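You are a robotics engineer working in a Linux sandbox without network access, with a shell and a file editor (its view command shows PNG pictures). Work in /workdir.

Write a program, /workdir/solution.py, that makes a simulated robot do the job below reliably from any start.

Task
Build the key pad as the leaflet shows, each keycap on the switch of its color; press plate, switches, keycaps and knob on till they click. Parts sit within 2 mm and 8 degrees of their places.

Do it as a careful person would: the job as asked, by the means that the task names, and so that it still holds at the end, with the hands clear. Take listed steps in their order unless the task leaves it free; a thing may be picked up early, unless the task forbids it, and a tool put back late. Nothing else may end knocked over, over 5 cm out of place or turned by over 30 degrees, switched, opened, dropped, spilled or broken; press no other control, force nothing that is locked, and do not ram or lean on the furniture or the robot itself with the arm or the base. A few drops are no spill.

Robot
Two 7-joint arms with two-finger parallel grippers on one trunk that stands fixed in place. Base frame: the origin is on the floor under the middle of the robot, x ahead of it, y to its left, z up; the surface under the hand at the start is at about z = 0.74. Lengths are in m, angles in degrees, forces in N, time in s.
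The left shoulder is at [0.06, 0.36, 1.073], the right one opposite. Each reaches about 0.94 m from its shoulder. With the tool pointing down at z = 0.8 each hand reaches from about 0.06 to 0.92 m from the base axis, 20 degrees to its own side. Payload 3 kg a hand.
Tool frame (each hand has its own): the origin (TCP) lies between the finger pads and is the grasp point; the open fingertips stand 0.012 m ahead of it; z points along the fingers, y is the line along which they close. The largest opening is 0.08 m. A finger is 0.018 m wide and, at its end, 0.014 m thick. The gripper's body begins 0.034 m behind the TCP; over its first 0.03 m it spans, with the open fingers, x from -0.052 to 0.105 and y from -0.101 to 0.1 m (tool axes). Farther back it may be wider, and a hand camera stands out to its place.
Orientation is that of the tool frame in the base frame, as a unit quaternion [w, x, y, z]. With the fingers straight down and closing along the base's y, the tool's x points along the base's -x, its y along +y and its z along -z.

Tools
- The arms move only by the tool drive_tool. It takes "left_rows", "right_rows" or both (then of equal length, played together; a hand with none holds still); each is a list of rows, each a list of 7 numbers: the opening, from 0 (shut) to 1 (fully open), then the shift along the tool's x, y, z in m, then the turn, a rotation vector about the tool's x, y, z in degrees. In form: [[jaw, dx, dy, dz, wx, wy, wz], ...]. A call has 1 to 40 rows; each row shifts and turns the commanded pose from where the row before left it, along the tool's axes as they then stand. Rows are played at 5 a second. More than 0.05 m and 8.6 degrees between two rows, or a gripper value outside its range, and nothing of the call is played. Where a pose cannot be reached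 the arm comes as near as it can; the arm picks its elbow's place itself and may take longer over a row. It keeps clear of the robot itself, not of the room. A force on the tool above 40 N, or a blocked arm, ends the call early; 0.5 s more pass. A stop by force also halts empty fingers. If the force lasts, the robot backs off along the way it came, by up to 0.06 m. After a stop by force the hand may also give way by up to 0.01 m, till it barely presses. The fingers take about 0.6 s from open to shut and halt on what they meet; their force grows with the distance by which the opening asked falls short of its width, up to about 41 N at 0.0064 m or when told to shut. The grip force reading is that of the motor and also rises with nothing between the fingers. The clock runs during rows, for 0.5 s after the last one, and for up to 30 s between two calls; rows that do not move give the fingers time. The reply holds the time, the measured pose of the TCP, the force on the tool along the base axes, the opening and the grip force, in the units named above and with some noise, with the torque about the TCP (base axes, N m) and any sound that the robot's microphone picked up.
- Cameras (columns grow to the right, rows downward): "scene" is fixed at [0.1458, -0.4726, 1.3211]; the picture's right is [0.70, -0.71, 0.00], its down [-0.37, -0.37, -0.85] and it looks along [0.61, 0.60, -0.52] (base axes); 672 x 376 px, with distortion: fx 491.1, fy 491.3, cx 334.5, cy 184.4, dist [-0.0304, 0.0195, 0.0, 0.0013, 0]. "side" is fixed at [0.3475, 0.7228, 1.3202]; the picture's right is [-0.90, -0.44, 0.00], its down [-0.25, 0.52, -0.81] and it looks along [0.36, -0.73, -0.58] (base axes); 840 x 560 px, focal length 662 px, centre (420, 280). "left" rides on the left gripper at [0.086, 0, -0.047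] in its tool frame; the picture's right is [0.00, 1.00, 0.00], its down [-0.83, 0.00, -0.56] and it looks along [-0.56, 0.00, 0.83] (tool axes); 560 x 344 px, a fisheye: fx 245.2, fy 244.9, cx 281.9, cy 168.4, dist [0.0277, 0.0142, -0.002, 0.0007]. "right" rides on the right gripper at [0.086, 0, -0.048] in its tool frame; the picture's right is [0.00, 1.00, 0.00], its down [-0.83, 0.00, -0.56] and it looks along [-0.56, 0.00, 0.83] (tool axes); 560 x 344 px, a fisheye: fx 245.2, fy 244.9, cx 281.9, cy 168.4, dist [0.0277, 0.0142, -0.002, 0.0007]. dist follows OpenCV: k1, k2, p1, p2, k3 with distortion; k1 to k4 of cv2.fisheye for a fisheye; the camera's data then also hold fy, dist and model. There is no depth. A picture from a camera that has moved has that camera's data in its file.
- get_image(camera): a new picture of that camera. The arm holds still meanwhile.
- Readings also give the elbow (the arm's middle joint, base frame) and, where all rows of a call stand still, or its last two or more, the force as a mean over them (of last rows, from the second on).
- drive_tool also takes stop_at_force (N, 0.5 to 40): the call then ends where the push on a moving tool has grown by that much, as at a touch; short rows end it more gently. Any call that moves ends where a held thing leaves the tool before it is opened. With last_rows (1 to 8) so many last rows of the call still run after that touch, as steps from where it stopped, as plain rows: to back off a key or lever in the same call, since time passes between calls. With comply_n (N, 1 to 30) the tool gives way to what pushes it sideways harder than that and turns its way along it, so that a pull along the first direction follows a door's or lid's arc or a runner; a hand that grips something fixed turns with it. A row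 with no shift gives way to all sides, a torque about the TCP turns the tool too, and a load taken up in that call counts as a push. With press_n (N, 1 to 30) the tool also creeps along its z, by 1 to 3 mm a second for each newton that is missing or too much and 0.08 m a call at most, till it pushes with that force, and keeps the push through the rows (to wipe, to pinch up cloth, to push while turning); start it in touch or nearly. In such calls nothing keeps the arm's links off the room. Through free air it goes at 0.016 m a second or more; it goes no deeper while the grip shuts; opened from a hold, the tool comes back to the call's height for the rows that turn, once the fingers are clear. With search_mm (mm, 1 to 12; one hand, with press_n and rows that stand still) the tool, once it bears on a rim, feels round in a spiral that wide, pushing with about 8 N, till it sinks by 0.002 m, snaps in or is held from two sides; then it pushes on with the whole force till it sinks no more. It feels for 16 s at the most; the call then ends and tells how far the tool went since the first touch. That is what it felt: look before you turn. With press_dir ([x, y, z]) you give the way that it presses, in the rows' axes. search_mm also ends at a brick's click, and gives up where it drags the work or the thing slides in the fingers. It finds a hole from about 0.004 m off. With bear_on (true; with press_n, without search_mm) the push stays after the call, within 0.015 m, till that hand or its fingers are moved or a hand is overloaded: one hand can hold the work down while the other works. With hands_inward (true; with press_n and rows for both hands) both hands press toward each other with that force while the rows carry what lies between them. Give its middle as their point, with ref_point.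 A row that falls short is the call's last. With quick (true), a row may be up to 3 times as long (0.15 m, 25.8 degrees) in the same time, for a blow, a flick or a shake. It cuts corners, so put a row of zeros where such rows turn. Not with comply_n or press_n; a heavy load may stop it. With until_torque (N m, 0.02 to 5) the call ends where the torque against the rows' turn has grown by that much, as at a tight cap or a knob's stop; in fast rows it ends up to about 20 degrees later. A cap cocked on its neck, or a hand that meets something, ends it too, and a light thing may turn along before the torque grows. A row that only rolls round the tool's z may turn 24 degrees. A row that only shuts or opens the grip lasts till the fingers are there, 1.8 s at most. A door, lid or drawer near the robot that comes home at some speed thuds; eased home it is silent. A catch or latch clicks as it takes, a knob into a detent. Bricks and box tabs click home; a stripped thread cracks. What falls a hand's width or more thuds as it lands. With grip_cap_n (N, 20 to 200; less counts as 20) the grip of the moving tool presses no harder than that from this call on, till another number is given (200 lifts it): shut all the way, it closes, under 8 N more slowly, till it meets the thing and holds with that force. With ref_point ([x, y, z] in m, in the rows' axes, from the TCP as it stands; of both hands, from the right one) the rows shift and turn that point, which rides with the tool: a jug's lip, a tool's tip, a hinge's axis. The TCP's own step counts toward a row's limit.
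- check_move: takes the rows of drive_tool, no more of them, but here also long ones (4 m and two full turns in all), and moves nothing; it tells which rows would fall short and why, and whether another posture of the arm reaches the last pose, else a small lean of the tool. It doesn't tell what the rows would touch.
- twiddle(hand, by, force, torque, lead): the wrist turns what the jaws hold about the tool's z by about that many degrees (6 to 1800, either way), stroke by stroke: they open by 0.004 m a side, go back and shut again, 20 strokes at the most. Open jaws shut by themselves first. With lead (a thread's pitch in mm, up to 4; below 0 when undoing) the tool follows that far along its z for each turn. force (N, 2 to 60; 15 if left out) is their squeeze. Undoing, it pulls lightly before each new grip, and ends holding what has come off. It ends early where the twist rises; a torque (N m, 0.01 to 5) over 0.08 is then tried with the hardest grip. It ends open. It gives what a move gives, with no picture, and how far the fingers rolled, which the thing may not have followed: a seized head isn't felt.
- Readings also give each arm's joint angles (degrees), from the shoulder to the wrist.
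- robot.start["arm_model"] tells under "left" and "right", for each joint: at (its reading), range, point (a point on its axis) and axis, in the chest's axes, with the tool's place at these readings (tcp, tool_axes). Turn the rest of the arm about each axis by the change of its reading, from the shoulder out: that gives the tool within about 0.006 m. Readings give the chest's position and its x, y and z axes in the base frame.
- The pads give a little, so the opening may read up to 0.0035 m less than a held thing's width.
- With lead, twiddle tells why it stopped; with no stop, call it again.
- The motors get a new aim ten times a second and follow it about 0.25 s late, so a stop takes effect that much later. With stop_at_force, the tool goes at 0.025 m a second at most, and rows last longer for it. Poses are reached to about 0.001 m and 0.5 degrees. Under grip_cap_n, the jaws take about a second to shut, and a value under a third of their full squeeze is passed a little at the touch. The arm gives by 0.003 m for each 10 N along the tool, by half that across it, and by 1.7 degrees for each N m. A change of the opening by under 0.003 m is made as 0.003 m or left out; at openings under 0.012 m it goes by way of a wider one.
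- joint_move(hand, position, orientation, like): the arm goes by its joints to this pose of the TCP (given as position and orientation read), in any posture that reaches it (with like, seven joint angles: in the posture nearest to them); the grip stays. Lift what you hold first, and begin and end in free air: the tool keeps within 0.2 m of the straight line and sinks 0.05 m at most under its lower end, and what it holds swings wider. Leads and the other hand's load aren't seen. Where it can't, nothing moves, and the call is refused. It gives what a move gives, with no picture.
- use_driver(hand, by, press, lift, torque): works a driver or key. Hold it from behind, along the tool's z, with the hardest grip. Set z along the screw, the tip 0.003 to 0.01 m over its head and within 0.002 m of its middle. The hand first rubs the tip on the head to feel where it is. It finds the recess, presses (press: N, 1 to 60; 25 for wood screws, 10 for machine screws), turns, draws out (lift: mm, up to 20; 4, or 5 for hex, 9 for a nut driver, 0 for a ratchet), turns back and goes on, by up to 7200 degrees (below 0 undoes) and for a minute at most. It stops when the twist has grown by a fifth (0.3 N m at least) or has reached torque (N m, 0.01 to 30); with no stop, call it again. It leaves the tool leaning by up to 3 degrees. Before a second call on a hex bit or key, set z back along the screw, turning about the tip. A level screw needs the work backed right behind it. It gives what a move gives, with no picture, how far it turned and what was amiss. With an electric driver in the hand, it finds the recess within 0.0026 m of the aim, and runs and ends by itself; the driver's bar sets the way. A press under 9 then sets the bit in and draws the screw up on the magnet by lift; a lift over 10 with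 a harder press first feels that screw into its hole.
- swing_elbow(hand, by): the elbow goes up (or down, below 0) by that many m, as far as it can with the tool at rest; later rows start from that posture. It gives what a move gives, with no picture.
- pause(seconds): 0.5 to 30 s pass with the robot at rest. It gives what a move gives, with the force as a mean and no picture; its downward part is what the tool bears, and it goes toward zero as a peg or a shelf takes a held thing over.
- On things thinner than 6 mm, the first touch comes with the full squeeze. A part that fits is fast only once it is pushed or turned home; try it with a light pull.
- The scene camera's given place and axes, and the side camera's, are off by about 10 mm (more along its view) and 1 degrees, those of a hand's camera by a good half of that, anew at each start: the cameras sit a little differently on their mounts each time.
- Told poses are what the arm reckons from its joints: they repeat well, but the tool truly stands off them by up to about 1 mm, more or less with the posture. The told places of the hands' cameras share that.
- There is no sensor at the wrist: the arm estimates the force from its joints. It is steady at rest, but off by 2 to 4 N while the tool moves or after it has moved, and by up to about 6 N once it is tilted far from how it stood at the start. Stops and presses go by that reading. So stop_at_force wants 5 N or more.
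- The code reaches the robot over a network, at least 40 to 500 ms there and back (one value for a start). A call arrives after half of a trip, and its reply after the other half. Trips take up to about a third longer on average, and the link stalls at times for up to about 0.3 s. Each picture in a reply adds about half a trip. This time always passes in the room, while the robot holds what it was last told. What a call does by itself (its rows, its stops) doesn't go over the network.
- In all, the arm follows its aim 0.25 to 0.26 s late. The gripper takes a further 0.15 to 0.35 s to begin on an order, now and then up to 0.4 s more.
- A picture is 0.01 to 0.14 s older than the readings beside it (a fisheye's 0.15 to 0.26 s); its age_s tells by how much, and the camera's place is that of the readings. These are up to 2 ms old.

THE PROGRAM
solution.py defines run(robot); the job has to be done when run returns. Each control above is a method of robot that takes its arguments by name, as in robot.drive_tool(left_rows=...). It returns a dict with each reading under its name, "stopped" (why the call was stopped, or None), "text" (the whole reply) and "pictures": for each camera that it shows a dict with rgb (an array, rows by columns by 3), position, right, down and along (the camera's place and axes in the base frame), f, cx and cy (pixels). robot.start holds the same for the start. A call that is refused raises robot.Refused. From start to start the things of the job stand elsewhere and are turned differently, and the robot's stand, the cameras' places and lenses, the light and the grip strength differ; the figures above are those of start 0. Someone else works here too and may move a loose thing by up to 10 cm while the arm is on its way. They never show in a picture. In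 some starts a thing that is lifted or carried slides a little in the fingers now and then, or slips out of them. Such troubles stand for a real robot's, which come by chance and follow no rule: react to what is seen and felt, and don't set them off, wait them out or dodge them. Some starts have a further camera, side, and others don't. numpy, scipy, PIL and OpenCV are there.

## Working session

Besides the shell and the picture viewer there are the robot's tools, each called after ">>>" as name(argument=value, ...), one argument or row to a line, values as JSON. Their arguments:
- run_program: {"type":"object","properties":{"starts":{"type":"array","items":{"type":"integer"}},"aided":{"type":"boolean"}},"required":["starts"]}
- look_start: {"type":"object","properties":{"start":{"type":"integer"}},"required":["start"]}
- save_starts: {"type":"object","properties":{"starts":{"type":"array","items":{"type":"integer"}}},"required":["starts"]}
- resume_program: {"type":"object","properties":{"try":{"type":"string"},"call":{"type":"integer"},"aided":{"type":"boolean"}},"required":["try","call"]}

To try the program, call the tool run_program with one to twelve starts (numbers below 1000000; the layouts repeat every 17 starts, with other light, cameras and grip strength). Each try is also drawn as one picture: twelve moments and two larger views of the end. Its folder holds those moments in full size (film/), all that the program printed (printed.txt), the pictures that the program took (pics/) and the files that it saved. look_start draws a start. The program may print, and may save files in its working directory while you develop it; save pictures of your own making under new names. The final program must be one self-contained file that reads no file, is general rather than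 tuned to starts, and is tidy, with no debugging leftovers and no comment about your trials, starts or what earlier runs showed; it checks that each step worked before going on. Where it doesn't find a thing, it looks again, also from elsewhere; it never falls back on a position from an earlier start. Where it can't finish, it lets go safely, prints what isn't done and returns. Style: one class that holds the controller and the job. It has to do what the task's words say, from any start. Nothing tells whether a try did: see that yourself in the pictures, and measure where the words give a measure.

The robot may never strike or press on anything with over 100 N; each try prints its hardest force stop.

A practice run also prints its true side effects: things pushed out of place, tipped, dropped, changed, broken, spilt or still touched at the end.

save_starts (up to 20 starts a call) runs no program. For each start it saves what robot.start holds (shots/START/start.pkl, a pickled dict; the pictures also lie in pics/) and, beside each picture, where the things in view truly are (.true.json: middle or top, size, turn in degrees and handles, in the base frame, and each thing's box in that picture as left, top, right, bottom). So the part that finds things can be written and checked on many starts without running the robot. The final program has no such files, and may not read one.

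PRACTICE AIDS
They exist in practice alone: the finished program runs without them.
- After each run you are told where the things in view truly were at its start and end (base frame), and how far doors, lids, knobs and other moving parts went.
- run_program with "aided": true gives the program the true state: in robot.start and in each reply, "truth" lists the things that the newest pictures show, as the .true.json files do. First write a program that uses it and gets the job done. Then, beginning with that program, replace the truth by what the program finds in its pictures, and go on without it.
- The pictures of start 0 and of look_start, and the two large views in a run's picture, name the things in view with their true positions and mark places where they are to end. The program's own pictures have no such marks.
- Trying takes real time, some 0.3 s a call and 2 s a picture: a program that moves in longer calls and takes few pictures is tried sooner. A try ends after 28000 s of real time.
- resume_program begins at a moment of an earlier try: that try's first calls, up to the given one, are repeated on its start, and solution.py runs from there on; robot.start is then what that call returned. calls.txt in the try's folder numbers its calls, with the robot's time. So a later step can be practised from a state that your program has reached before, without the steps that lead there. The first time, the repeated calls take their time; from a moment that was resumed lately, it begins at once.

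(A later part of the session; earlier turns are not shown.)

```bash
cd /workdir; cat src/e_move.py src/f_look.py
```

```text
# ---------------------------------------------------------------------------- the robot and its job

class KeyPadBuilder:
    """Controls the robot and builds the key pad. A step that goes wrong raises RuntimeError."""

    def __init__(self, robot):
        self.robot = robot
        self.readings = dict(robot.start)
        self.arms = [describe_arm(name, robot.start) for name in ("left", "right")]
        self.arm = self.builder = self.arms[0]
        self.things = {"table": body("table", TABLE * UP)}
        self.pad = "base"
        self.colours = []
        self.todo = ["the whole pad"]
        self.bad_grips, self.tries, self.doubted = [], 0, False
        self.clicks, self.pops, self.spent = 0, 0, Counter()
        self.chance = np.random.default_rng(0)

    # ------------------------------------------------------------------------ moving

    def tool(self):
        w, x, y, z = self.readings[self.arm.name + "_orientation"]
        return body("tool", self.readings[self.arm.name + "_position"], Rotation.from_quat([x, y, z, w]).as_matrix())

    def width(self):
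        return self.readings[self.arm.name + "_gripper_width"]

    def force(self):
        name = self.arm.name
        return np.array(self.readings.get(name + "_mean force", self.readings[name + "_ft_force"]))

    def call(self, control, **arguments):
        """Uses one of the robot's controls; counts the clicks of parts going home and the pops of parts coming loose."""
        reply = getattr(self.robot, control)(**arguments)
        heard = " ".join(line for line in reply["text"].splitlines() if line.startswith("heard"))
        self.clicks += heard.count("snap") + heard.count("click")
        self.pops += heard.count("pop")
        return reply

    def play(self, poses, rest, **options):
        """Drives the hand through the poses, then rests for some rows; tells whether a force stopped it."""
        rows, last = [], self.tool()
        for pose in poses + [poses[-1] if poses else last] * rest:
            step = relative(pose, last)
            rows.append([self.arm.jaw, *step.p.tolist(), *np.degrees(turn_of(step.R)).tolist()])
            last = pose
        for first in range(0, len(rows), 40):
            self.readings = self.call("drive_tool", **{self.arm.name + "_rows": rows[first:first + 40]}, **options)
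            stopped = self.readings["stopped"]
            if stopped and "left the tool" in stopped:
                self.note_loss()
            if stopped:
                return True
        return False

    def note_loss(self):
        """The held part has left the fingers: it is to be looked for under them."""
        if self.arm.held:
            part = placed(self.arm.held, self.tool())
            self.things[part.name] = body(part.kind, [*part.p[:2], TABLE + 3 * MM], rot("z", yaw_of(part.R)), part.colour)
            self.arm.held = None
            raise RuntimeError(f"the {part.name} has slipped out of the fingers")

    def go(self, goal, step=10 * MM, rest=2, **options):
        """A short straight move. It is made in whole millimetres, as the arm rounds its aim to them."""
        start = self.tool()
        R = goal.R if norm(turn_of(start.R.T @ goal.R)) > 0.007 else start.R
        end = body("tool", start.p + np.round(goal.p - start.p, 3), R)
        return self.play(between(self.arm, start, end, step, 6), rest, **options)

    def shift(self, way, **options):
        tool = self.tool()
        return self.go(body("tool", tool.p + way, tool.R), **options)

    def settle(self, goal):
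        """Comes as near to a pose as the arm can aim."""
        for leeway in (0.6, 0.6, 0.6, 0.7, 0.8, 1):
            if self.go(goal, 5 * MM):
                raise RuntimeError("the hand has met something on its way")
            if np.abs(self.tool().p - goal.p).max() < leeway * MM:
                return

    def set_jaw(self, opening, rest=5):
        self.arm.jaw = float(np.clip(opening / OPENING, 0, 1))
        self.play([], rest)

    def obstacles(self, *but):
        return stack(boxes_of(*(part for name, thing in self.things.items() if name not in but
                                for part in with_load(thing))))

    def in_reach(self, arm, pose, obstacles, stretch=STRETCH, passing=False):
        """Whether an arm can take a pose, or just pass it, with its links and the gripper's body clear of everything."""
        if is_too_far(arm, pose, stretch):
            return False
        stand = posture(arm, pose)
        return (stand.stretch < stretch and (passing or stand.bend > 0.05 and arm.twist[0] + 8 < stand.twist < arm.twist[1] - 8)
                and clearance([box(pose, *corners) for corners in HAND_BULK] + stand.links, obstacles, 5 * MM) > 4 * MM)

    def held_boxes(self, pose):
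        return boxes_of(placed(self.arm.held, pose)) if self.arm.held else []

    def front_boxes(self, pose, play):
        """The room that the fingers take if they open by some play, with what they hold."""
        return finger_boxes(pose, self.width(), self.width() + play) + self.held_boxes(pose)

    def is_free(self, pose, obstacles, passing=False):
        """Whether the hand can take or pass a pose, with room to spare for its fingers and what they hold."""
        boxes = self.front_boxes(pose, max(self.arm.jaw * OPENING - self.width(), 0))
        return (lowest(boxes) > TABLE + 25 * MM and clearance(boxes, obstacles, 8 * MM) > 7 * MM
                and self.in_reach(self.arm, pose, obstacles, STRETCH + 0.012 * passing, passing))

    def raise_elbow(self):
        """The elbow strays as the hand turns: this brings it back up, clear of the leaflet."""
        if norm(self.readings[self.arm.name + "_elbow"] - posture(self.arm, self.tool()).elbow) > 40 * MM:
            self.readings = self.call("swing_elbow", hand=self.arm.name, by=0.3)

    def travel(self, goal, rest=4):
        """Goes up as far as is needed, across, and down to a pose."""
        arm, start, obstacles = self.arm, self.tool(), self.obstacles()
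        turning = abs(posture(arm, goal).twist - posture(arm, start).twist) > 45
        for level in np.arange(min(start.p[2], goal.p[2]), PARK[2] + 0.05, 8 * MM):
            a, b = (body("tool", [*pose.p[:2], max(pose.p[2], level)], pose.R) for pose in (start, goal))
            if all(self.is_free(pose, obstacles, passing=True) for pose in between(arm, a, b, 10 * MM, 6)[::-1]):
                break
        else:
            raise RuntimeError("there is no free way for the hand")
        stops = [start, raised(a, 0.03 * turning), raised(b, 0.03 * turning), goal]
        legs = [between(arm, first, last, 0.015 if arm.held else 0.035, 7.5) + [last]
                if norm(last.p - first.p) > 1e-4 or first is stops[1] else [] for first, last in zip(stops, stops[1:])]
        for poses, rows in ((legs[0] + legs[1], 1), (legs[2], rest - 1)) if turning else ((sum(legs, []), rest - 1),):
            if self.play(poses, rows):
                raise RuntimeError("the hand has met something on its way")
            if rows == 1:
                self.raise_elbow()
        miss = relative(self.tool(), goal)
        if norm(miss.p) > 6 * MM or norm(turn_of(miss.R)) > 0.05:
            raise RuntimeError("the hand has not reached its aim")

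    def park(self):
        self.travel(body("tool", PARK * [1, self.arm.side, 1], TOOL_DOWN), rest=2)

    def use(self, arm):
        """Lets one arm work; the other one makes room."""
        if arm is not self.arm:
            self.park()
            self.arm = arm
            self.things["table"].p[2] = arm.level or TABLE

    # ------------------------------------------------------------------------ looking

    def hand_view(self, picture):
        view, tool = make_view(picture), self.tool()
        set_mount(view, self.arm.mount)
        view.tool, view.blocks = tool, blinds(tool, self.width()) + self.held_boxes(tool)
        self.arm.view = view
        return view

    def look(self):
        return self.hand_view(self.call("get_image", camera=self.arm.name)["pictures"][self.arm.name])

    def would_see(self, pose, points):
        """The share of the points that the hand's camera would show from a pose."""
        view = Record(**vars(self.arm.view))
        camera = placed(relative(body("camera", view.p, view.R), view.tool), pose)
        view.p, view.R = camera.p, camera.R
        blocks = blinds(pose, self.width()) + self.held_boxes(pose)
        return np.mean(in_picture(view, project(view, points), 12) & ~hidden(view.p, points, blocks))

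    def view(self, point, at, yaw=None, lean=(0, 0, 0)):
        """Takes a picture with a point at a place (mm) in the tool's frame, or as near to that as can be."""
        yaw = yaw_and_lean(self.tool().R)[0] if yaw is None else yaw
        obstacles, inward = self.obstacles(), unit((self.arm.shoulder - point) * [1, 1, 0])
        points = ring(point, 12, 0, 6)[0]
        changes = product((0, 15, -15, 30, -30, 60, -60, 90, -90, 135, -135, 180), (0, 10, 20, 40, 70), (0, 15, 30, 50, 80, 120))
        for swing, up, back in sorted(changes, key=lambda change: abs(change[0]) + change[1] * 1.5 + change[2] * 1.2):
            R = pointing(yaw + swing) @ turn(np.radians(lean))
            pose = body("tool", point - R @ np.array(at) * MM + (up * UP + back * inward) * MM, R)
            if self.is_free(pose, obstacles) and self.would_see(pose, points) == 1:
                self.travel(pose)
                return self.look()
        raise RuntimeError("there is no place to look from")

    def others(self, *but):
        """The things that can hide part of another."""
        return [part for name, thing in self.things.items() if name not in but and name != "table"
                for part in with_load(thing) if part.kind not in HEART or part.score or part is not thing]

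    def survey(self):
        """Finds the leaflet, the trays and the large parts in the first pictures."""
        pictures = self.robot.start["pictures"]
        views = [make_view(pictures[name]) for name in ("scene", "side") if name in pictures]
        for self.arm in self.arms:
            views.append(self.hand_view(pictures[self.arm.name]))
        for kind, level in LEVELS.items():
            self.things[kind] = max((search(kind, view, ROOM[0] + level * UP, *ROOM[1:])[0]
                                     for view in (views if kind == "leaflet" else views[-2:])), key=lambda m: m.score)
        self.builder, self.helper = sorted(self.arms, key=lambda arm: norm(arm.shoulder - self.things["base"].p))
        for arm in self.arms:
            tray = max(search("tray", arm.view, *ROOM, count=2), key=lambda tray: tray.p[1] * arm.side)
            self.things[arm.name + " tray"] = tray
        self.arm = self.helper
        self.use(self.builder)

    def match(self, name, view, span):
        """The pose of a large thing that lies within a span of where it was, or None."""
        old, table = self.things[name], self.things["table"].p[2]
        levels = [0] if old.kind not in FITS else [FITS[name].seat] if name == self.pad else np.array([4, 16, 28, 40]) * MM
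        thing = max((search(old.kind, view, [*old.p[:2], table + level], (span, span), 2 * MM)[0] for level in levels),
                    key=lambda m: m.score)
        if old.kind == "base" and thing.R[:, 0] @ old.R[:, 0] < 0:
            thing.R = thing.R @ rot("z", 180)
        thing.load, likeness = old.load, thing.score
        lean = 6 if old.kind in ("board", "plate") else 1
        fit([thing], [view], (8, 8, 8, lean, lean, 4), self.others(name), (12, 8, 5, 3, 2))
        return thing if likeness > 0.5 and thing.score > 0.5 else None

    def track(self, name, views, slack=(3, 3, 2, 1, 1, 2)):
        """Refines the pose of a large thing; tells whether the views bear it out."""
        thing = copy(self.things[name])
        fit([thing], views, slack, self.others(name), (8, 5, 3, 2, 1.5))
        if thing.score < 0.62 or thing.edges < 20:
            return False
        self.things[name] = thing
        return True

    def sight(self, name, at, yaw):
        """Gets a large thing into view. If it isn't where it was, it is looked for from higher up."""
        for height in (180, 300, 0):
            view = self.view(self.things[name].p, at, yaw)
            thing = self.match(name, view, 0.11)
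            if thing and norm(thing.p - self.things[name].p) > 30 * MM:
                self.things[name] = thing
                view = self.view(thing.p, at, yaw)
                thing = self.match(name, view, 0.03)
            if thing:
                self.things[name] = thing
                return view
            if height:
                view = self.view(self.things[name].p, (20, at[1], height), yaw + height / 4)
                self.things[name] = self.match(name, view, height * MM) or self.things[name]
        raise RuntimeError(f"the {name} is not to be seen")

    def locate(self, name, yaw):
        """Measures the pose of a large thing from two sides."""
        views = [self.sight(name, (10, 35, 85), yaw)]
        views.append(self.view(self.things[name].p, (10, -35, 85), yaw))
        if not self.track(name, views, (3, 3, 3, 3, 3, 2)):
            raise RuntimeError(f"the views of the {name} don't agree")
        return views

    def calibrate(self, name):
        """Finds how the hand's camera sits on its mount, from views all round the plate or a tray."""
        arm, height = self.arm, 75 if name == "plate" else 115
        arm.mount[:], yaw = 0, heading(self.things[name].p - arm.shoulder)
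        views = [self.sight(name, (25, 0, height) if name == "plate" else (-10, 0, 160), yaw)]
        rough = self.things[name]
        for swing, aside, lean in ((20, 0, (0, 0, 0)), (75, 70, (0, 0, 0)), (75, -70, (0, 0, 0)), (110, 0, (18, 0, 0)),
                                   (180, -60, (0, 0, 0)), (180, 60, (0, 0, 0)), (140, 0, (-18, -15, 0))):
            views.append(self.view(rough.p, (25, aside, height), yaw - arm.side * swing, lean))
        for swing in (0, 90):
            thing, arm.mount[:] = body(rough.kind, rough.p, rough.R @ rot("z", swing)), 0
            for count in range(1, len(views) + 1):
                set_mount(views[count - 1], arm.mount)
                fit([thing], views[:count], (8, 8, 8, 3, 3, 4), self.others(name), (16, 12, 8, 5, 3, 2, 1.5), arm.mount)
            if thing.score > 0.85:
                self.things[name] = thing
                return views
        raise RuntimeError(f"the views of the {name} don't agree")

    def read_leaflet(self):
        """Learns from the leaflet which colour goes where."""
        for height, aside in ((110, 0), (150, 30), (90, -30)):
            old = self.things["leaflet"]
            panel = old.p + old.R @ on_leaflet(np.zeros((1, 3)))[0]
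            view = self.view(panel, (-20, aside, height), yaw_of(old.R) + 90)
            leaflet = search("leaflet", view, old.p, (0.11, 0.11), 2 * MM)[0]
            self.colours = colours_on(leaflet, view)
            if leaflet.score > 0.75 and self.colours:
                self.things["leaflet"] = leaflet
                self.track("leaflet", [view], (5, 5, 0.5, 0.1, 0.1, 3))
                return
        raise RuntimeError("the leaflet could not be read")

    def seeds(self, views, middle, span, large):
        """Places round a point where a small part may be, by colour (None for the knob)."""
        seeds, cell = {colour: [] for colour in [*HUES, None]}, 1.3 * MM
        for level in (10, 18, 26, 34, 44):
            centre = np.array([*middle[:2], self.things["table"].p[2] + level * MM])
            if level > 18 and all(norm(thing.p - centre) > span + 0.08 for thing in large if thing.kind in FITS or
                                  thing.kind == "base"):
                break
            layouts = [(view, *lay_out(view, centre, span, cell, large)) for view in views]
            for colour in seeds:
                # A switch that lies on its head shows little of its colour.
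                least = 0.1 if self.todo[0] == f"{colour} switch" else 0.3
                if colour or level > 10:
                    seeds[colour] += [(strength, centre + [*where * cell, 0 if colour else -8 * MM])
                                      for where, strength in spots(colour, layouts, cell, least)]
        return {colour: [seed for _, seed in sorted(found, key=lambda spot: -spot[0])[:8]]
                for colour, found in seeds.items()}

    def is_likely(self, part, fixed):
        """Whether a small part fits its views well enough and lies on something, not in it."""
        knob, lying = part.kind == "knob", tilt_of(part.R) % 135 > 45
        if part.score < 0.5 or part.cover < 0.3 + 0.1 * knob or part.worth < 1.05 + 0.1 * knob or knob and lying and self.todo[0] != "knob":
            return False
        walls = stack(boxes_of(self.things["table"], *(other for other in fixed if other.kind != "board" or lying)))
        return (clearance(boxes_of(raised(part, 5 * MM)), walls) > -3 * MM
                and clearance(boxes_of(part), self.obstacles(part.name)) < 6 * MM)

    def follow_tray(self, name, views, span):
        """Keeps up with a tray, which may have been moved."""
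        old, slack = self.things[name], (4, 4, 0.5, 0.1, 0.1, 2)
        if not self.track(name, views, slack):
            self.things[name] = self.match(name, views[-1], min(span, 0.11)) or old
            if not self.track(name, views, slack):
                self.things[name] = old

    def scan(self, views, middle, span):
        """Notes the loose small parts that some views show round a point; gives their names."""
        for arm in self.arms:
            if norm(self.things[arm.name + " tray"].p - middle) < span + 0.15:
                self.follow_tray(arm.name + " tray", views, span)
        loose = [thing for thing in self.things.values() if thing.kind in HEART]
        fixed, found = self.others(*(thing.name for thing in loose)), []
        # A keycap may hide its own switch.
        shown = [part for part in fixed if part.kind != "switch" or self.todo[0] != f"{part.colour} keycap"]
        for colour, seeds in self.seeds(views, middle, span, shown).items():
            for seed in [heart(old) for old in loose if old.colour == colour and norm(old.p - middle) < span] + seeds:
                sure = [part for part in shown if part.kind in HEART] + [part for part in found if part.worth > 1.4]
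                if any(in_line(part, seed, views) for part in sure if colour in (None, part.colour)):
                    continue
                part = identify(colour, seed, views, shown + [other for other in found if other.colour != colour])
                if part and part.name not in [other.name for other in fixed] and self.is_likely(part, shown):
                    rivals = [other.name for other in found if other.name == part.name or other.colour == colour
                              and (in_line(other, heart(part), views) or in_line(part, heart(other), views))]
                    if all(other.worth < part.worth for other in found if other.name in rivals):
                        found = [other for other in found if other.name not in rivals] + [part]
        for old in loose:
            if any(norm(heart(old) - heart(part)) < 12 * MM for part in found):
                del self.things[old.name]
        for part in found:
            flat = body(part.kind, part.p, rot("z", yaw_of(part.R)), part.colour)
            fit([flat], views, (1, 1, 1, 0, 0, 3), shown + [other for other in found if other is not part], (3, 2, 1.5))
            self.things[part.name] = flat if tilt_of(part.R) < 20 and flat.score > part.score - 0.12 else part
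        return [part.name for part in found]

    def inspect(self, name, yaw):
        """Looks closely at where a part is thought to be; gives the views if it is there."""
        point = heart(self.things[name])
        views = [self.view(point, at, yaw) for at in ((50, 45, 50), (25, -40, 50))]
        if name not in self.scan(views, point, 55 * MM):
            return None
        return views if norm(heart(self.things[name]) - point) < 15 * MM else self.inspect(name, yaw)

    def hunt(self, name):
        """Looks for a small part: first round where it was, then all over the table."""
        start = self.things.get(name, self.things[self.helper.name + " tray"]).p * [1, 1, 0] + TABLE * UP
        places = [np.array([x, y, TABLE]) for x in (0.45, 0.64, 0.83) for y in np.arange(-0.5, 0.51, 0.2)]
        for place in [start] + sorted(places, key=lambda place: norm(place - start)):
            self.engage(min(self.arms, key=lambda arm: norm(arm.shoulder - place) - 0.08 * (arm is self.arm)))
            yaw = heading(place - self.arm.shoulder) + self.chance.uniform(-15, 15)
            try:
                views = [self.view(place, (-15, aside, 130), yaw + swing)
                         for aside, swing in ((50, 0), (-50, 0), (0, -90 * self.arm.side))]
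            except RuntimeError:
                continue
            if name in self.scan(views, place, 0.17) and self.inspect(name, yaw):
                return
        self.spent[name] += PATIENCE / 4
        raise RuntimeError(f"the {name} is not to be found")

    def engage(self, arm):
        """Lets an arm work; before its first task the helper gets to know its camera and the small parts."""
        self.use(arm)
        if arm.level is None:
            name = arm.name + " tray"
            views = self.calibrate(name)
            arm.level = self.things["table"].p[2] = self.things[name].p[2]
            self.scan(views, self.things[name].p, 0.2)
```

```bash
cd /workdir; sed -n 1,290p src/g_grasp.py
```

```text
    # ------------------------------------------------------------------------ planning

    def seat_of(self, part):
        """The pose in which a part has to end."""
        pad = self.things[self.pad]
        height = FITS[part.kind].seat - (FITS["plate"].seat if self.pad == "plate" else 0)
        place = KEYS[self.colours.index(part.colour)] if part.colour else SHAFT * (part.kind == "knob")
        return placed(body(part.kind, place + height * UP, colour=part.colour), pad)

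    def ways_in(self, part):
        """The ways to put a part in, best first: the axis of the pad that the fingers close along, and a roll about x.

        A finger doesn't fit between two keycaps, unless the hand is rolled to keep that finger high.
        """
        pad = self.things[self.pad]
        place = relative(self.seat_of(part), pad).p
        caps = [np.abs(other.p - place) for other in pad.load if other.kind == part.kind == "keycap"]
        beside, across = (any(apart[axis] < 35 * MM and apart[1 - axis] < MM for apart in caps) for axis in (0, 1))
        return [(0, 0)] * (not beside) + [(1, -ROLL * np.sign(place[1]))] if across else [(1, 0)]

    def seat_pose(self, held):
        """The builder's pose at which what it holds is in its seat, or None if it has none."""
        seat, obstacles, hand = self.seat_of(held), self.obstacles(held.name), relative(body("tool", 0 * UP), held)
        swings = {"board": [0], "plate": [0], "knob": range(0, 360, 10)}.get(held.kind, range(0, 360, 90))
        for axis, roll in self.ways_in(held):
            poses = [placed(hand, body("seat", seat.p, seat.R @ rot("x", roll) @ rot("z", swing))) for swing in swings]
            poses = [pose for pose in poses if abs(pose.R[:, 1] @ seat.R[:, axis]) > 0.95
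                     and self.in_reach(self.builder, pose, obstacles, STRETCH + 0.008)]
            if poses:
                return min(poses, key=lambda pose: abs(posture(self.builder, pose).twist - self.builder.twist.mean()))
        return None

    def can_work_on(self, pad, stretch=STRETCH):
        """Whether the builder can get at all the seats of the pad, in the ways that their keycaps call for."""
        obstacles = self.obstacles(self.pad)
        plain, rolled = ([rot("x", roll) @ pointing(swing) for swing in (0, 180)] for roll in (0, ROLL))
        outer = rolled + [pointing(90), pointing(270)]
        return all(any(self.in_reach(self.builder, placed(body("tool", seat + 34 * MM * UP, R), pad), obstacles, stretch)
                       for R in ways) for seat, ways in zip([*KEYS, SHAFT], [plain] * 3 + [outer, rolled, outer, plain]))

    def plan_grip(self, name, arms):
        """The best way for one of the arms to take a part, or None. If it is square, the builder can fit the part."""
        part, obstacles, around = self.things[name], self.obstacles(name), self.obstacles(name, "table")
        best, floor = None, self.things["table"].p[2] + 0.6 * MM * (part.kind in HEART)
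        options = [(grip.cost + (20 * (not grip.square) if arm is self.builder else 27), grip, arm)
                   for grip, arm in product(grips_of(part), arms)]
        for least, grip, arm in sorted(options, key=lambda option: option[0]):
            if best and least >= best.cost:
                break
            pose, square = body("tool", grip.p, grip.R), grip.square and arm is self.builder
            if is_too_far(arm, pose, STRETCH + 0.006):
                continue
            for play, toll in ((4 * MM, 0), (2.5 * MM, 1), (1.5 * MM, 3)):
                fingers = finger_boxes(pose, grip.width - 2 * MM, grip.span + 2 * play)
                room = clearance(fingers, around, 2.5 * MM)
                cost = least + toll + (2.5 - room / MM) * 2
                if room < 0.6 * MM or lowest(fingers) < floor or (best and cost >= best.cost):
                    continue
                stand = posture(arm, pose)
                cost += abs(stand.twist - arm.twist.mean()) / 100 + 30 * max(stand.stretch - 0.66, 0)
                cost += 10 * (stand.stretch > STRETCH) + 12 * sum(
                    norm(bad.p - pose.p) < 4 * MM and abs(bad.R[:, 1] @ pose.R[:, 1]) > 0.97 for bad in self.bad_grips)
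                if (not self.in_reach(arm, pose, obstacles, STRETCH + 0.006)
                        or square and not self.seat_pose(relative(part, pose))):
                    break
                if not best or cost < best.cost:
                    best = copy(grip)
                    best.arm, best.pose, best.square, best.cost, best.span = arm, pose, square, cost, grip.span + 2 * play
        return best

    def is_handy(self, part, around):
        """Whether the fingers would get round a small part, or at the long edges of a large one, with room to spare."""
        R = rot("z", yaw_of(part.R))
        if part.kind not in HEART:
            return clearance([(part.p + (side * (29 * part.R[:, 1] + 12 * R[:, 1]) + 15 * UP) * MM, R,
                               np.array([16, 12, 15]) * MM) for side in (-1, 1)], around) > 0
        point = np.r_[heart(part)[:2], lowest(boxes_of(part)) + 4.5 * MM + TIP]
        poses = (body("tool", point, R @ pointing(swing) @ rot("y", lean)) for lean in (0, 15, -15) for swing in range(0, 360, 90))
        return any(clearance(finger_boxes(pose, 0, FITS[part.kind].width + 18 * MM), around, 3 * MM) > 1.5 * MM
                   and any(self.in_reach(arm, pose, around) for arm in self.arms) for pose in poses)

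    def ground(self, place):
        """The point of the table, or of a tray's floor, at a place."""
        point = np.array([*place, self.things["table"].p[2]])
        inside = any((np.abs((point - tray.p) @ tray.R) < np.array(TRAY_SHAPE) / 2 * MM).all()
                     for tray in self.things.values() if tray.kind == "tray")
        return point + 4 * MM * inside * UP

    def free_places(self):
        """The places where there is room for what is held; roomy ones, and those on the way to the pad, come first."""
        held, here, around, places = self.arm.held, self.tool().p, self.obstacles("table"), []
        for place in map(self.ground, product(np.arange(0.48, 0.82, 0.012), np.arange(-0.55, 0.55, 0.012))):
            if norm((place - self.arm.shoulder)[:2]) < 0.8 and (held.name == self.todo[0] or norm((place - here)[:2]) > 0.03):
                room = next((room for room in (28, 18, 9) if clearance([box(body("place", place), *slab(
                    *[FITS[held.kind].width / MM / 2 + room] * 2, 2, 30))], around, MM) > 0), None)
                if room:
                    places.append((norm(place - here) + norm(place - self.things[self.pad].p) / 2 - 6 * room * MM, place))
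        return [place for _, place in sorted(places, key=lambda entry: entry[0])]

    def plan_drop(self):
        """The pose at which to set down what is held: as upright as can be, where the next grip on it will be a good one."""
        held, obstacles, around = self.arm.held, self.obstacles(), self.obstacles("table")
        yaw, width, leans = yaw_and_lean(self.tool().R)[0], FITS[held.kind].width, rightings(held)
        lying = tilt_of(TOOL_DOWN @ rot("y", leans[0]) @ held.R) > 45

        def can_retake(place, pose, arms, slants, stretch):
            part = placed(held, pose)
            facing = yaw_and_lean(pose.R)[0] if held.kind in HEART else yaw_of(part.R)
            grips = (body("tool", place + 16 * MM * UP, pointing(facing + swing) @ rot("y", slant)) for slant in slants
                     for swing in range(0, 360, 90 if held.kind in HEART and not lying else 180))
            return any(self.in_reach(arm, grip, obstacles, stretch)
                       and clearance(finger_boxes(grip, width, width + 16 * MM), around) > 0
                       for grip in grips if not lying or grip.R[:2, 2] @ part.R[:2, 2] < 0.1 for arm in arms)

        # Who is to take it next, at which leans, and how far the arms may stretch: from the best case to the worst.
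        best = LEANS if lying else [0]
        cases = [([self.builder], best, STRETCH - 0.01), ([self.builder], best, STRETCH + 0.003),
                 (self.arms, best, STRETCH) if lying else ([self.builder], (-22, 22), STRETCH), (self.arms, [0], STRETCH)]
        for lean, (arms, slants, stretch), place in product(leans[:13:4], cases, self.free_places()):
            if min(norm((place - arm.shoulder)[:2]) for arm in arms) > 0.8 + 0.08 * any(slants):
                continue
            for swing in (0, 30, -30, 60, -60, 90, -90, 135, -135, 180):
                pose = body("tool", 0 * UP, pointing(yaw + swing) @ rot("y", lean))
                pose.p = place - placed(held, pose).p
                pose.p[2] += place[2] + 0.5 * MM - lowest(self.front_boxes(pose, 12 * MM))
                if (self.in_reach(self.arm, pose, obstacles, stretch) and can_retake(place, pose, arms, slants, stretch)
                        and clearance(self.front_boxes(raised(pose, 6 * MM), 12 * MM), around) > 4 * MM):
                    return pose
        raise RuntimeError("there is no free place to set it down")

    def slides(self, thing, suits):
        """The ways in which a thing can be slid to a place that suits; short ones tend to come first."""
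        around, small, ways = self.obstacles(thing.name, "table"), thing.kind in HEART, []
        lift = (1 if small else 3) * MM
        least = min(clearance(boxes_of(raised(thing, lift)), around), 0) - 0.7 * lift
        for angle in range(0, 360, 10 if small else 15):
            way = (rot("z", yaw_of(thing.R)) if small else thing.R) @ rot("z", angle)[:, 0]
            way[2] = max(way[2], 0)
            for distance in np.arange(1, 40) * 4 * MM:
                moved = body(thing.kind, thing.p + way * distance, thing.R)
                if clearance(boxes_of(raised(moved, lift)), around) < least or way[2] * distance > 12 * MM:
                    break
                # A small part turns square to the fingers that push it.
                moved.R = rot("z", wrap(angle, 90) * small) @ moved.R
                if distance > 15 * MM and suits(moved):
                    ways.append(way * distance)
                    break
        return sorted(ways, key=lambda way: norm(way) * self.chance.uniform(1, 2))

    def plan_shove(self, part):
        """An arm, a pose of its shut fingers beside a small part, and a way to push it to a handy place; or None."""
        around, obstacles, own = self.obstacles(part.name, "table"), self.obstacles(part.name), boxes_of(part)
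        ways = self.slides(part, lambda moved: self.is_handy(moved, around))
        arms = sorted(self.arms, key=lambda arm: arm is not self.arm)
        leans = [0 * UP] + [np.radians(lean) * axis for lean in (11, 20) for axis in ring(0 * UP, 1, 0, 8)[1]]

        def gap(pose, way, boxes):
            return clearance(finger_boxes(body("tool", pose.p + way, pose.R), 0, 0), boxes, 3 * MM)

        for lean, arm, way, swing in product(leans, arms, ways, (0, 180, 90, 270)):
            R, ahead = pointing(heading(way) + swing, lean), unit(way)
            if not self.in_reach(arm, body("tool", heart(part) - 15 * MM * ahead - TIP * R[:, 2], R), obstacles):
                continue
            for aside, height in product((0, 4, -4, 8, -8), (2, 6.2)):
                pose = body("tool", heart(part) + (np.cross(UP, ahead) * aside - 14 * ahead) * MM - TIP * R[:, 2], R)
                pose.p[2] += lowest(own) + height * MM - lowest(finger_boxes(pose, 0, 0))
                while gap(pose, 0, stack(own)) < 2 * MM:
                    pose.p -= 2 * MM * ahead
                if gap(pose, 10 * MM * ahead, stack(own)) < -2.5 * MM and all(
                        gap(pose, step, around) > 0.5 * MM and self.in_reach(arm, body("tool", pose.p + step, R), obstacles)
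                        for step in np.outer(np.linspace(0, 1.15, 6), way)):
                    return arm, pose, way
        return None

    def plan_drag(self, name, suits, arm):
        """Where to put an arm's fingers on a thing and which way to go to slide it to a place that suits, or None."""
        thing, around, obstacles = self.things[name], self.obstacles(name, "table"), self.obstacles(name)
        small = thing.kind in HEART
        # If there is no other way, a small part is rolled over what is low enough.
        ways = self.slides(thing, suits) or small and self.slides(raised(thing, 11 * MM), suits)
        middle, R, half = boxes_of(thing)[0]
        top = middle + (np.abs(R[2]) @ half - 2 * MM if small else half[2]) * UP
        if not ways:
            return None
        spots = [(top, (x, y, 0)) for x in (0, 4, -4, 7, -7) for y in (7, -7, 11, -11)]
        if name == "base":
            spots = [(thing.p + post + 23.5 * MM * UP, (0, 0, 0)) for post in POSTS @ R.T]
        outward, jaw = heading(top - arm.shoulder), PINCH * (name == "base")

        def is_clear(pose, way):
            pose = body("tool", pose.p + way - 3 * MM * small * UP, pose.R)
            return (clearance(finger_boxes(pose, 0, jaw), around, MM) > 0.5 * MM
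                    and self.in_reach(arm, pose, obstacles, STRETCH + 0.006))

        leans = [(0, 0), *product((10, 18, 26), (0, 15, -15, 45, -45, 90, -90, 135, -135, 180))]
        for (lean, aside), swing in product(leans, (0, 180, 90, 270, 45, 135, 225, 315)):
            R = pointing(outward + swing, -np.radians(lean) * rot("z", outward + aside)[:, 1])
            poses = [body("tool", spot + R @ offset * MM - TIP * R[:, 2], R) for spot, offset in spots]
            overhangs = [spots[0][0][2] - lowest(finger_boxes(pose, 0, 0)) for pose in poses]
            poses = [raised(pose, overhang) for pose, overhang in zip(poses, overhangs) if overhang < 3.5 * MM or not small]
            poses = [pose for pose in poses if is_clear(pose, 0)]
            for way in ways:
                for pose in sorted(poses, key=lambda pose: -pose.p @ way * (name == "base")):
                    if all(is_clear(pose, way * share) for share in (1, 0.8, 0.6, 0.4, 0.2)):
                        return pose, way * [1, 1, 0]
        return None

    # ------------------------------------------------------------------------ handling

    def lower(self, goal):
        """Feels its way down to a pose; gives how far above it the hand has stayed."""
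        for _ in range(2):
            before = self.tool().p[2]
            if not self.go(goal, 2 * MM, stop_at_force=7) or before - self.tool().p[2] < 1 * MM:
                break
        return self.tool().p[2] - goal.p[2]

    def pick(self, name, grip, views):
        """Takes a part and lifts it."""
        part = self.things[name]
        hand = relative(grip.pose, part)
        self.arm.jaw = grip.span / OPENING
        self.travel(raised(grip.pose, 32 * MM))
        last = self.look()
        check = copy(part)
        fit([check], [last], (2, 2, 0.3, 0, 0, 1), self.others(name))
        if check.score < 0.4 and part.kind in HEART:
            raise RuntimeError(f"the {name} is not where it was")
        fit([part], views + [last], (1, 1, 1, 0, 0, 2), self.others(name), (3, 2, 1.5))
        pose = placed(hand, part)
        self.bad_grips.append(pose)
        self.settle(raised(pose, 12 * MM))
        standing = part.kind in HEART and tilt_of(part.R) < 5
        height = lowest(finger_boxes(pose, 0, 0)) - part.p[2]
        deeper = height + 3 * MM if standing else grip.deeper
        touch = self.lower(raised(pose, -deeper)) - deeper
        if touch > 1.5 * MM:
            raise RuntimeError(f"a finger has met something beside the {name}")
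        if standing:
            error = (touch + height) * (abs(touch + height) < 2.2 * MM)
            part.p[2] += error
            self.settle(raised(pose, error))
        self.set_jaw(grip.width - SQUEEZE, 6)
        if not self.arm.jaw * OPENING + MM < self.width() < grip.width + 1.5 * MM:
            self.set_jaw(grip.span)
            raise RuntimeError(f"the fingers have not taken hold of the {name}")
        self.bad_grips, self.tries, self.doubted = [], 0, False
        self.arm.held = gripped(self.things.pop(name), self.tool(), grip.middle)
        self.arm.held.chances, self.arm.held.refused = grip.square * (2 if part.kind in HEART else 3), False
        self.shift(24 * MM * UP, step=6 * MM)
        self.set_jaw(0, 3)
        if self.width() < 0.6 * grip.width:
            self.note_loss()

    def shove(self, name):
        """Pushes a small part from the side to a place where it is easy to take; tells whether it can."""
        plan = self.things[name].kind in HEART and self.plan_shove(self.things[name])
        if not plan:
            return False
        arm, pose, way = plan
        self.engage(arm)
        self.arm.jaw = 0
        self.travel(raised(pose, 25 * MM), rest=6)
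        self.settle(raised(pose, 10 * MM))
        self.lower(raised(pose, -3 * MM))
        self.shift(2 * MM * UP)
        self.shift(way + 5 * MM * unit(way), step=3 * MM, stop_at_force=12)
        self.shift(-3 * MM * unit(way))
        self.shift(30 * MM * UP, step=7 * MM)
        self.things[name].p += way
        return True

    def drag(self, name, suits, arm):
        """Slides a part by its top, or the base by a post, to a place that suits; tells whether the arm can."""
        plan = self.plan_drag(name, suits, arm)
        if not plan:
            return False
        pose, way = plan
        self.engage(arm)
        self.arm.jaw = PINCH / OPENING * (name == "base")
        self.travel(raised(pose, 30 * MM), rest=6)
        if name == "base":
            self.lower(pose)
            self.set_jaw(0)
            self.shift(way + MM * UP, step=4 * MM, stop_at_force=15)
            self.set_jaw(PINCH)
        elif self.lower(raised(pose, -8 * MM)) < 1 * MM:
            raise RuntimeError(f"the fingers have missed the {name}")
        elif self.things[name].kind in HEART:
```

```bash
cd /workdir; sed -n 291,520p src/g_grasp.py; cat src/h_job.py src/z_run.py
```

```text
            self.shift(-2 * MM * UP)
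            self.shift(way, step=3 * MM)
        else:
            self.shift(way, step=3 * MM, press_n=5, press_dir=(-UP @ pose.R).tolist())
        self.shift(35 * MM * UP, step=7 * MM)
        self.things[name].p += way
        return True

    def move_base(self, away_from=None):
        """Slides the base to a place where the builder can work on it, well away from a part that lies against it."""
        self.use(self.builder)
        yaw, around = heading(self.things["base"].p - self.arm.shoulder), self.obstacles("base", "table")
        if away_from or self.sight("base", (10, 0, 120), yaw) and not self.can_work_on(self.things["base"]):
            if not self.drag("base", lambda base: self.can_work_on(base, STRETCH - 0.01) and (
                    clearance(boxes_of(base), stack(boxes_of(away_from)), 0.1) > 50 * MM if away_from
                    else clearance(boxes_of(base), around) > 10 * MM), self.builder):
                raise RuntimeError("there is no better place for the base")
            self.locate("base", yaw)

    def make_room(self, name):
        """Frees a part that the fingers can't get at: by sliding it or the base, or by taking a neighbour away."""
        part, around = self.things[name], self.obstacles(name, "table")

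        def distance(thing):
            return min(norm((thing.p - arm.shoulder)[:2]) for arm in self.arms)

        if self.shove(name):
            return
        aims = [lambda moved: self.is_handy(moved, around)]
        aims += [lambda moved: distance(moved) < distance(part) - 0.012] * (part.kind in HEART)
        near = [other for other in self.things.values() if other.kind in HEART and other.name != name
                and norm(other.p - part.p) < 45 * MM and self.plan_grip(other.name, self.arms)]
        arms = sorted(self.arms, key=lambda arm: arm is not self.arm)
        if near and name == self.todo[0]:
            self.take(min(near, key=lambda other: norm(other.p - part.p)).name)
        elif not any(self.drag(name, aim, arm) for aim, arm in product(aims, arms)):
            if self.pad != "base":
                raise RuntimeError(f"there is no way to take hold of the {name}")
            self.move_base(part)

    def take(self, name):
        """Looks at a part and picks it up; if there is no room for the fingers, it makes room."""
        part, planned = self.things[name], self.plan_grip(name, self.arms)
        self.engage(planned.arm if planned else min(self.arms, key=lambda arm: norm(arm.shoulder - part.p)))
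        yaw = yaw_and_lean(planned.pose.R)[0] if planned else heading(part.p - self.arm.shoulder)
        self.arm.jaw = 0.45 if part.kind in HEART else 1.0
        views = self.inspect(name, yaw) if part.kind in HEART else self.locate(name, yaw)
        if not views:
            return self.hunt(name)
        if (name == self.todo[0] and part.kind != "switch" and self.arm is self.builder and not self.doubted
                and self.is_seated(name, views)):
            return self.finish(name)
        grip, best = self.plan_grip(name, [self.arm]), self.plan_grip(name, self.arms)
        self.tries += 1
        if self.tries > 4 or not planned and not best:
            self.tries = 0
            self.make_room(name)
        elif best and best.awkward and self.tries < 3 and self.shove(name):
            return
        elif grip and (grip.square or grip.cost < best.cost + 8):
            self.pick(name, grip, views)

    def release(self, play=5 * MM):
        """Opens the fingers a little and draws them up; the part stays."""
        part, self.arm.held = placed(self.arm.held, self.tool()), None
        self.set_jaw(self.width() + play, 4)
        self.shift(28 * MM * UP, step=7 * MM)
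        return part

    def set_down(self):
        pose = self.plan_drop()
        self.travel(raised(pose, 22 * MM))
        self.lower(pose)
        part = self.release(11 * MM)
        self.things[part.name] = part

    def spare_clicks(self):
        """How many more parts have clicked home than count as fitted; below 0 if one of these has come loose."""
        fitted = sum(part.kind not in ("base", "board") for part in with_load(self.things[self.pad]))
        return self.clicks - self.pops - fitted

    def push(self, seated, stride=2, most=np.inf):
        """Presses down toward a pose by strides (mm), up to a click or a force, then eases off; tells whether it clicked.

        If a part has come loose before, the first click may be its own, so the push goes on.
        """
        self.play([], 2)
        start, idle, clicks, total = self.tool().p, self.force(), self.clicks, np.zeros(3)
        while total[2] > -0.045:
            height, load = self.tool().p[2] - seated.p[2], self.force() - idle
            if (self.clicks > clicks and (self.spare_clicks() > 0 or norm(self.force()) > 32)
                    or height < -4 * MM or norm(load) > min(most, 18 if height > 6 * MM else most)):
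                break
            step = np.r_[np.round(load[:2] / 4), -stride if norm(self.force()) < 33 else -1] * MM
            total += step
            if self.shift(step):
                return self.clicks > clicks
        self.shift(self.tool().p - start - total, step=4 * MM)
        return self.clicks > clicks

    def press(self, part):
        """Presses a part home with the shut fingertips on its top; tells whether it has clicked."""
        seat, top = self.seat_of(part), BULK[part.kind][0][1][2] * MM
        swings = (pointing(yaw_of(seat.R) + swing) for swing in (0, 180))
        pose = min((body("tool", seat.p + (top + TIP) * UP, R) for R in swings), key=lambda pose: norm(
            turn_of(pose.R.T @ self.tool().R)))
        self.arm.jaw = 0
        self.travel(raised(pose, 20 * MM), rest=6)
        self.settle(raised(pose, (4 + 10 * (part.kind == "knob")) * MM))
        if part.kind != "plate":
            self.lower(raised(pose, 1 * MM))
        # A sudden load on the plate can jolt the loose board under it out of its seat.
        clicked = self.push(pose, 1 if part.kind == "plate" else 2)
        self.shift(28 * MM * UP, step=7 * MM)
        return clicked

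    def feel_in(self, pose, rolled):
        """Lowers the held part into its seat, rubbing it lightly round on a rim; tells whether it has sunk in.

        A rolled keycap sinks too little to tell by, so it is always rubbed round.
        """
        sizes, small, clicks = FITS[self.arm.held.kind], self.arm.held.kind in HEART, self.clicks
        depth = pose.p[2] + sizes.caught - 3 * MM
        self.settle(raised(pose, sizes.clear + 2 * MM * rolled))
        for radius in (1, 2, 0) if rolled else (1, 1, 2, 2, 1, 0):
            stopped = self.shift((depth - self.tool().p[2]) * UP, step=(1 + small) * MM, stop_at_force=5 + 2 * small)
            tool = self.tool()
            ease = 0 if stopped else round(tool.p[2] - depth, 3)
            sunk = self.clicks > clicks or tool.p[2] - pose.p[2] < sizes.caught and not rolled
            if sunk or not radius:
                break
            circle = [(0, 0), *np.round(ring(0 * UP, radius * 1.1, 0, 8 * radius)[0][:, :2], 3), (radius * MM, 0), (0, 0)]
            self.play([body("tool", tool.p + [x, y, ease - MM], tool.R) for x, y in circle], 1)
        if ease:
            self.shift(ease * UP)
        return sunk or rolled

    def check_hold(self, view):
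        """Measures how the part lies in the fingers, as it may have slid."""
        held, view = self.arm.held, Record(**{**vars(view), "blocks": blinds(view.tool, self.width())})
        tries = [placed(body(held.kind, held.p + [x * MM, 0, 0], held.R, held.colour), view.tool)
                 for x in (0, -3, 3, -6, 6, -9, 9, -12, 12)]
        for part in tries:
            fit([part], [view], (1.5, 1.5, 1.5, 4, 4, 2), (), (8, 5, 3, 2, 1.5))
        part = max(tries, key=lambda part: part.score)
        seen = relative(part, view.tool)
        if held.kind not in HEART:
            if part.score < 0.7:
                raise RuntimeError(f"it is not plain to see how the {held.name} is held")
            held.p, held.R = seen.p, seen.R
        return seen, part.score

    def aim(self):
        pose = self.seat_pose(self.arm.held)
        if not pose:
            raise RuntimeError(f"the seat of the {self.arm.held.name} is out of reach")
        return pose

    def line_up(self):
        """Brings the held part over its seat and looks at both; gives the hand's pose with the part seated."""
        for again in range(3):
            pose, views = self.aim(), []
            if self.pad == "base" or again:
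                side = np.sign((pose.p - self.tool().p) @ pose.R[:, 1]) * (-1) ** again
                views = [self.sight(self.pad, (10, 100 * side, 65), yaw_and_lean(pose.R)[0])]
            self.travel(raised(self.aim(), 35 * MM))
            views.append(self.look())
            self.check_hold(views[-1])
            if self.track(self.pad, views):
                return self.aim()
        raise RuntimeError("the pad is not where it was")

    def is_seated(self, name, views):
        """Whether the views show that a part lies in its seat, pressed home or not."""
        part, small = self.things[name], self.things[name].kind in HEART
        if norm(part.p - self.seat_of(part).p) > 15 * MM or small and not self.track(self.pad, views):
            return False
        off = relative(part, self.seat_of(part))
        if not small:
            return off.p[2] < FITS[name].caught and tilt_of(part.R) < 1.1 and abs(yaw_of(off.R)) < 8
        return (norm(off.p[:2]) < 2 * MM and off.p[2] < FITS[part.kind].caught + 0.8 * MM and tilt_of(off.R) < 12
                and (name == "knob" or abs(wrap(yaw_of(off.R), 90)) < 8))

    def note_fitted(self, name):
        """From now on a part belongs to the pad."""
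        seat, pad = self.seat_of(self.things.pop(name)), self.things[self.pad]
        if name == "plate":
            seat.load = [relative(part, seat) for part in with_load(self.things.pop("base"))]
            self.things[name], self.pad = seat, name
        else:
            pad.load = pad.load + [relative(seat, pad)]
        self.todo.remove(name)

    def finish(self, name):
        """Presses home a part that lies in its seat. The board only lies on the posts."""
        part, pad = self.things[name], self.things[self.pad]
        if part.kind not in HEART:
            pad.p, pad.R = np.r_[part.p[:2], pad.p[2]], rot("z", yaw_of(part.R))
        if name != "board" and not self.press(part) and self.spare_clicks() < 1:
            raise RuntimeError(f"the {name} doesn't click in")
        self.note_fitted(name)

    def insert(self):
        """Puts the held part into its seat. If it doesn't click in from the fingers, it is left lying there."""
        held, sizes, clicks = self.arm.held, FITS[self.arm.held.kind], self.clicks
        held.chances -= 1
        pose = self.line_up()
        rolled = held.kind == "keycap" and tilt_of(placed(held, pose).R) > ROLL / 2
        sunk = self.feel_in(pose, rolled)
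        if rolled:
            # This centres the keycap on its stem. Any deeper, the finger would be wedged against the next keycap.
            self.push(pose, most=11)
        elif held.kind in HEART and (self.clicks == clicks or self.spare_clicks() < 1):
            sunk = self.push(pose) or held.kind != "switch" and self.tool().p[2] - pose.p[2] < sizes.caught
        if not sunk:
            held.refused = True
            raise RuntimeError(f"the {held.name} doesn't go in")
        self.things[held.name] = self.release({"keycap": 2, "switch": 3.4}.get(held.kind, 6) * MM)
        if self.clicks > clicks:
            self.note_fitted(held.name)
        elif rolled:
            self.things[held.name].R = self.seat_of(held).R

    # ------------------------------------------------------------------------ the job

    def prepare(self):
        """The builder gets to know its camera, the large parts with their tray, and the table's height."""
        views, name = self.calibrate("plate"), self.arm.name + " tray"
        trays = [body("tray", self.things[name].p, self.things[name].R @ rot("z", swing)) for swing in (0, 90)]
        for tray in trays:
            fit([tray], views, (15, 15, 3, 0.3, 0.3, 4), self.others(name), (24, 16, 12, 8, 5, 3, 2))
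        self.things[name] = max(trays, key=lambda tray: tray.score)
        self.things[name].load = [body("ribs", 0 * UP)]
        self.locate("base", heading(self.things["base"].p - self.arm.shoulder))
        self.arm.level = self.things["table"].p[2] = self.things["base"].p[2]

    def orient(self):
        """The base is the same both ways round: the way that suits the arm better is taken."""
        base, costs = self.things["base"], []
        for _ in range(2):
            base.R = base.R @ rot("z", 180)
            grips = [self.plan_grip(name, self.arms) for name in ("board", "plate")]
            costs.append((sum(grip.cost if grip else 100 for grip in grips) + 60 * (not self.can_work_on(base)), base.R))
        base.R = min(costs, key=lambda cost: cost[0])[1]

    def redo_board(self):
        """The board has to be put on anew: if the plate won't go on, it may have been pushed out of its seat."""
        base = self.things["base"]
        self.things["board"], base.load = with_load(base)[1], []
        self.todo.insert(0, "board")
        self.doubted = True

    def advance(self, name):
        """Makes the next step toward fitting a part: finding, taking, moving or righting it, putting it in."""
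        held = self.arm.held
        if held and held.name == name and held.chances:
            self.insert()
        elif held:
            self.set_down()
            if held.name == "plate" and held.refused:
                self.redo_board()
        elif self.pad == "base" and not self.can_work_on(self.things["base"], STRETCH + 0.006):
            self.move_base()
        elif name in self.things:
            self.take(name)
        else:
            self.hunt(name)

    def review(self, part):
        """Presses a fitted part once more."""
        self.use(self.builder)
        self.locate(self.pad, heading(self.things[self.pad].p - self.arm.shoulder))
        self.press(part)

    def recover(self):
        """Draws the hand up if it is near something."""
        if not self.is_free(self.tool(), self.obstacles(), passing=True):
            self.shift(25 * MM * UP, step=6 * MM)

    def attempt(self, step, *details):
        """Makes a step; tells whether it went well."""
        try:
            step(*details)
            return True
        except (RuntimeError, self.robot.Refused) as trouble:
            print(f"Trouble: {trouble}.")
            if step != self.recover:
                self.attempt(self.recover)
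            return False

    def build(self):
        """Follows the leaflet's steps for as long as they succeed."""
        self.attempt(self.survey)
        for step in (self.prepare, self.read_leaflet):
            if not any(self.attempt(step) for _ in range(3)):
                return
        self.orient()
        # Of the second row's keycaps the middle one comes last: that leaves room for the fingers at the outer ones.
        self.todo = (["board", "plate"] + [f"{colour} switch" for colour in self.colours]
                     + [f"{self.colours[key]} keycap" for key in (0, 1, 2, 3, 5, 4)] + ["knob"])
        while self.todo and self.spent[self.todo[0]] < PATIENCE:
            self.spent[self.todo[0]] += 1
            self.attempt(self.advance, self.todo[0])
        for part in [part for part in self.things[self.pad].load if part.kind in ("keycap", "knob")] * 2:
            if not self.todo and self.spare_clicks() < 0:
                self.attempt(self.review, part)

    def leave(self):
        """Sets down what is still held, clears the hand away and says how the job stands."""
        if self.arm.held:
            self.attempt(self.set_down)
        self.attempt(self.park)
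        if self.todo:
            print(f"Not done: {', '.join(self.todo)}.")
        else:
            print("Not done: a part has come loose." if self.spare_clicks() < 0 else "The key pad is built.")


def run(robot):
    builder = KeyPadBuilder(robot)
    builder.build()
    builder.leave()
```

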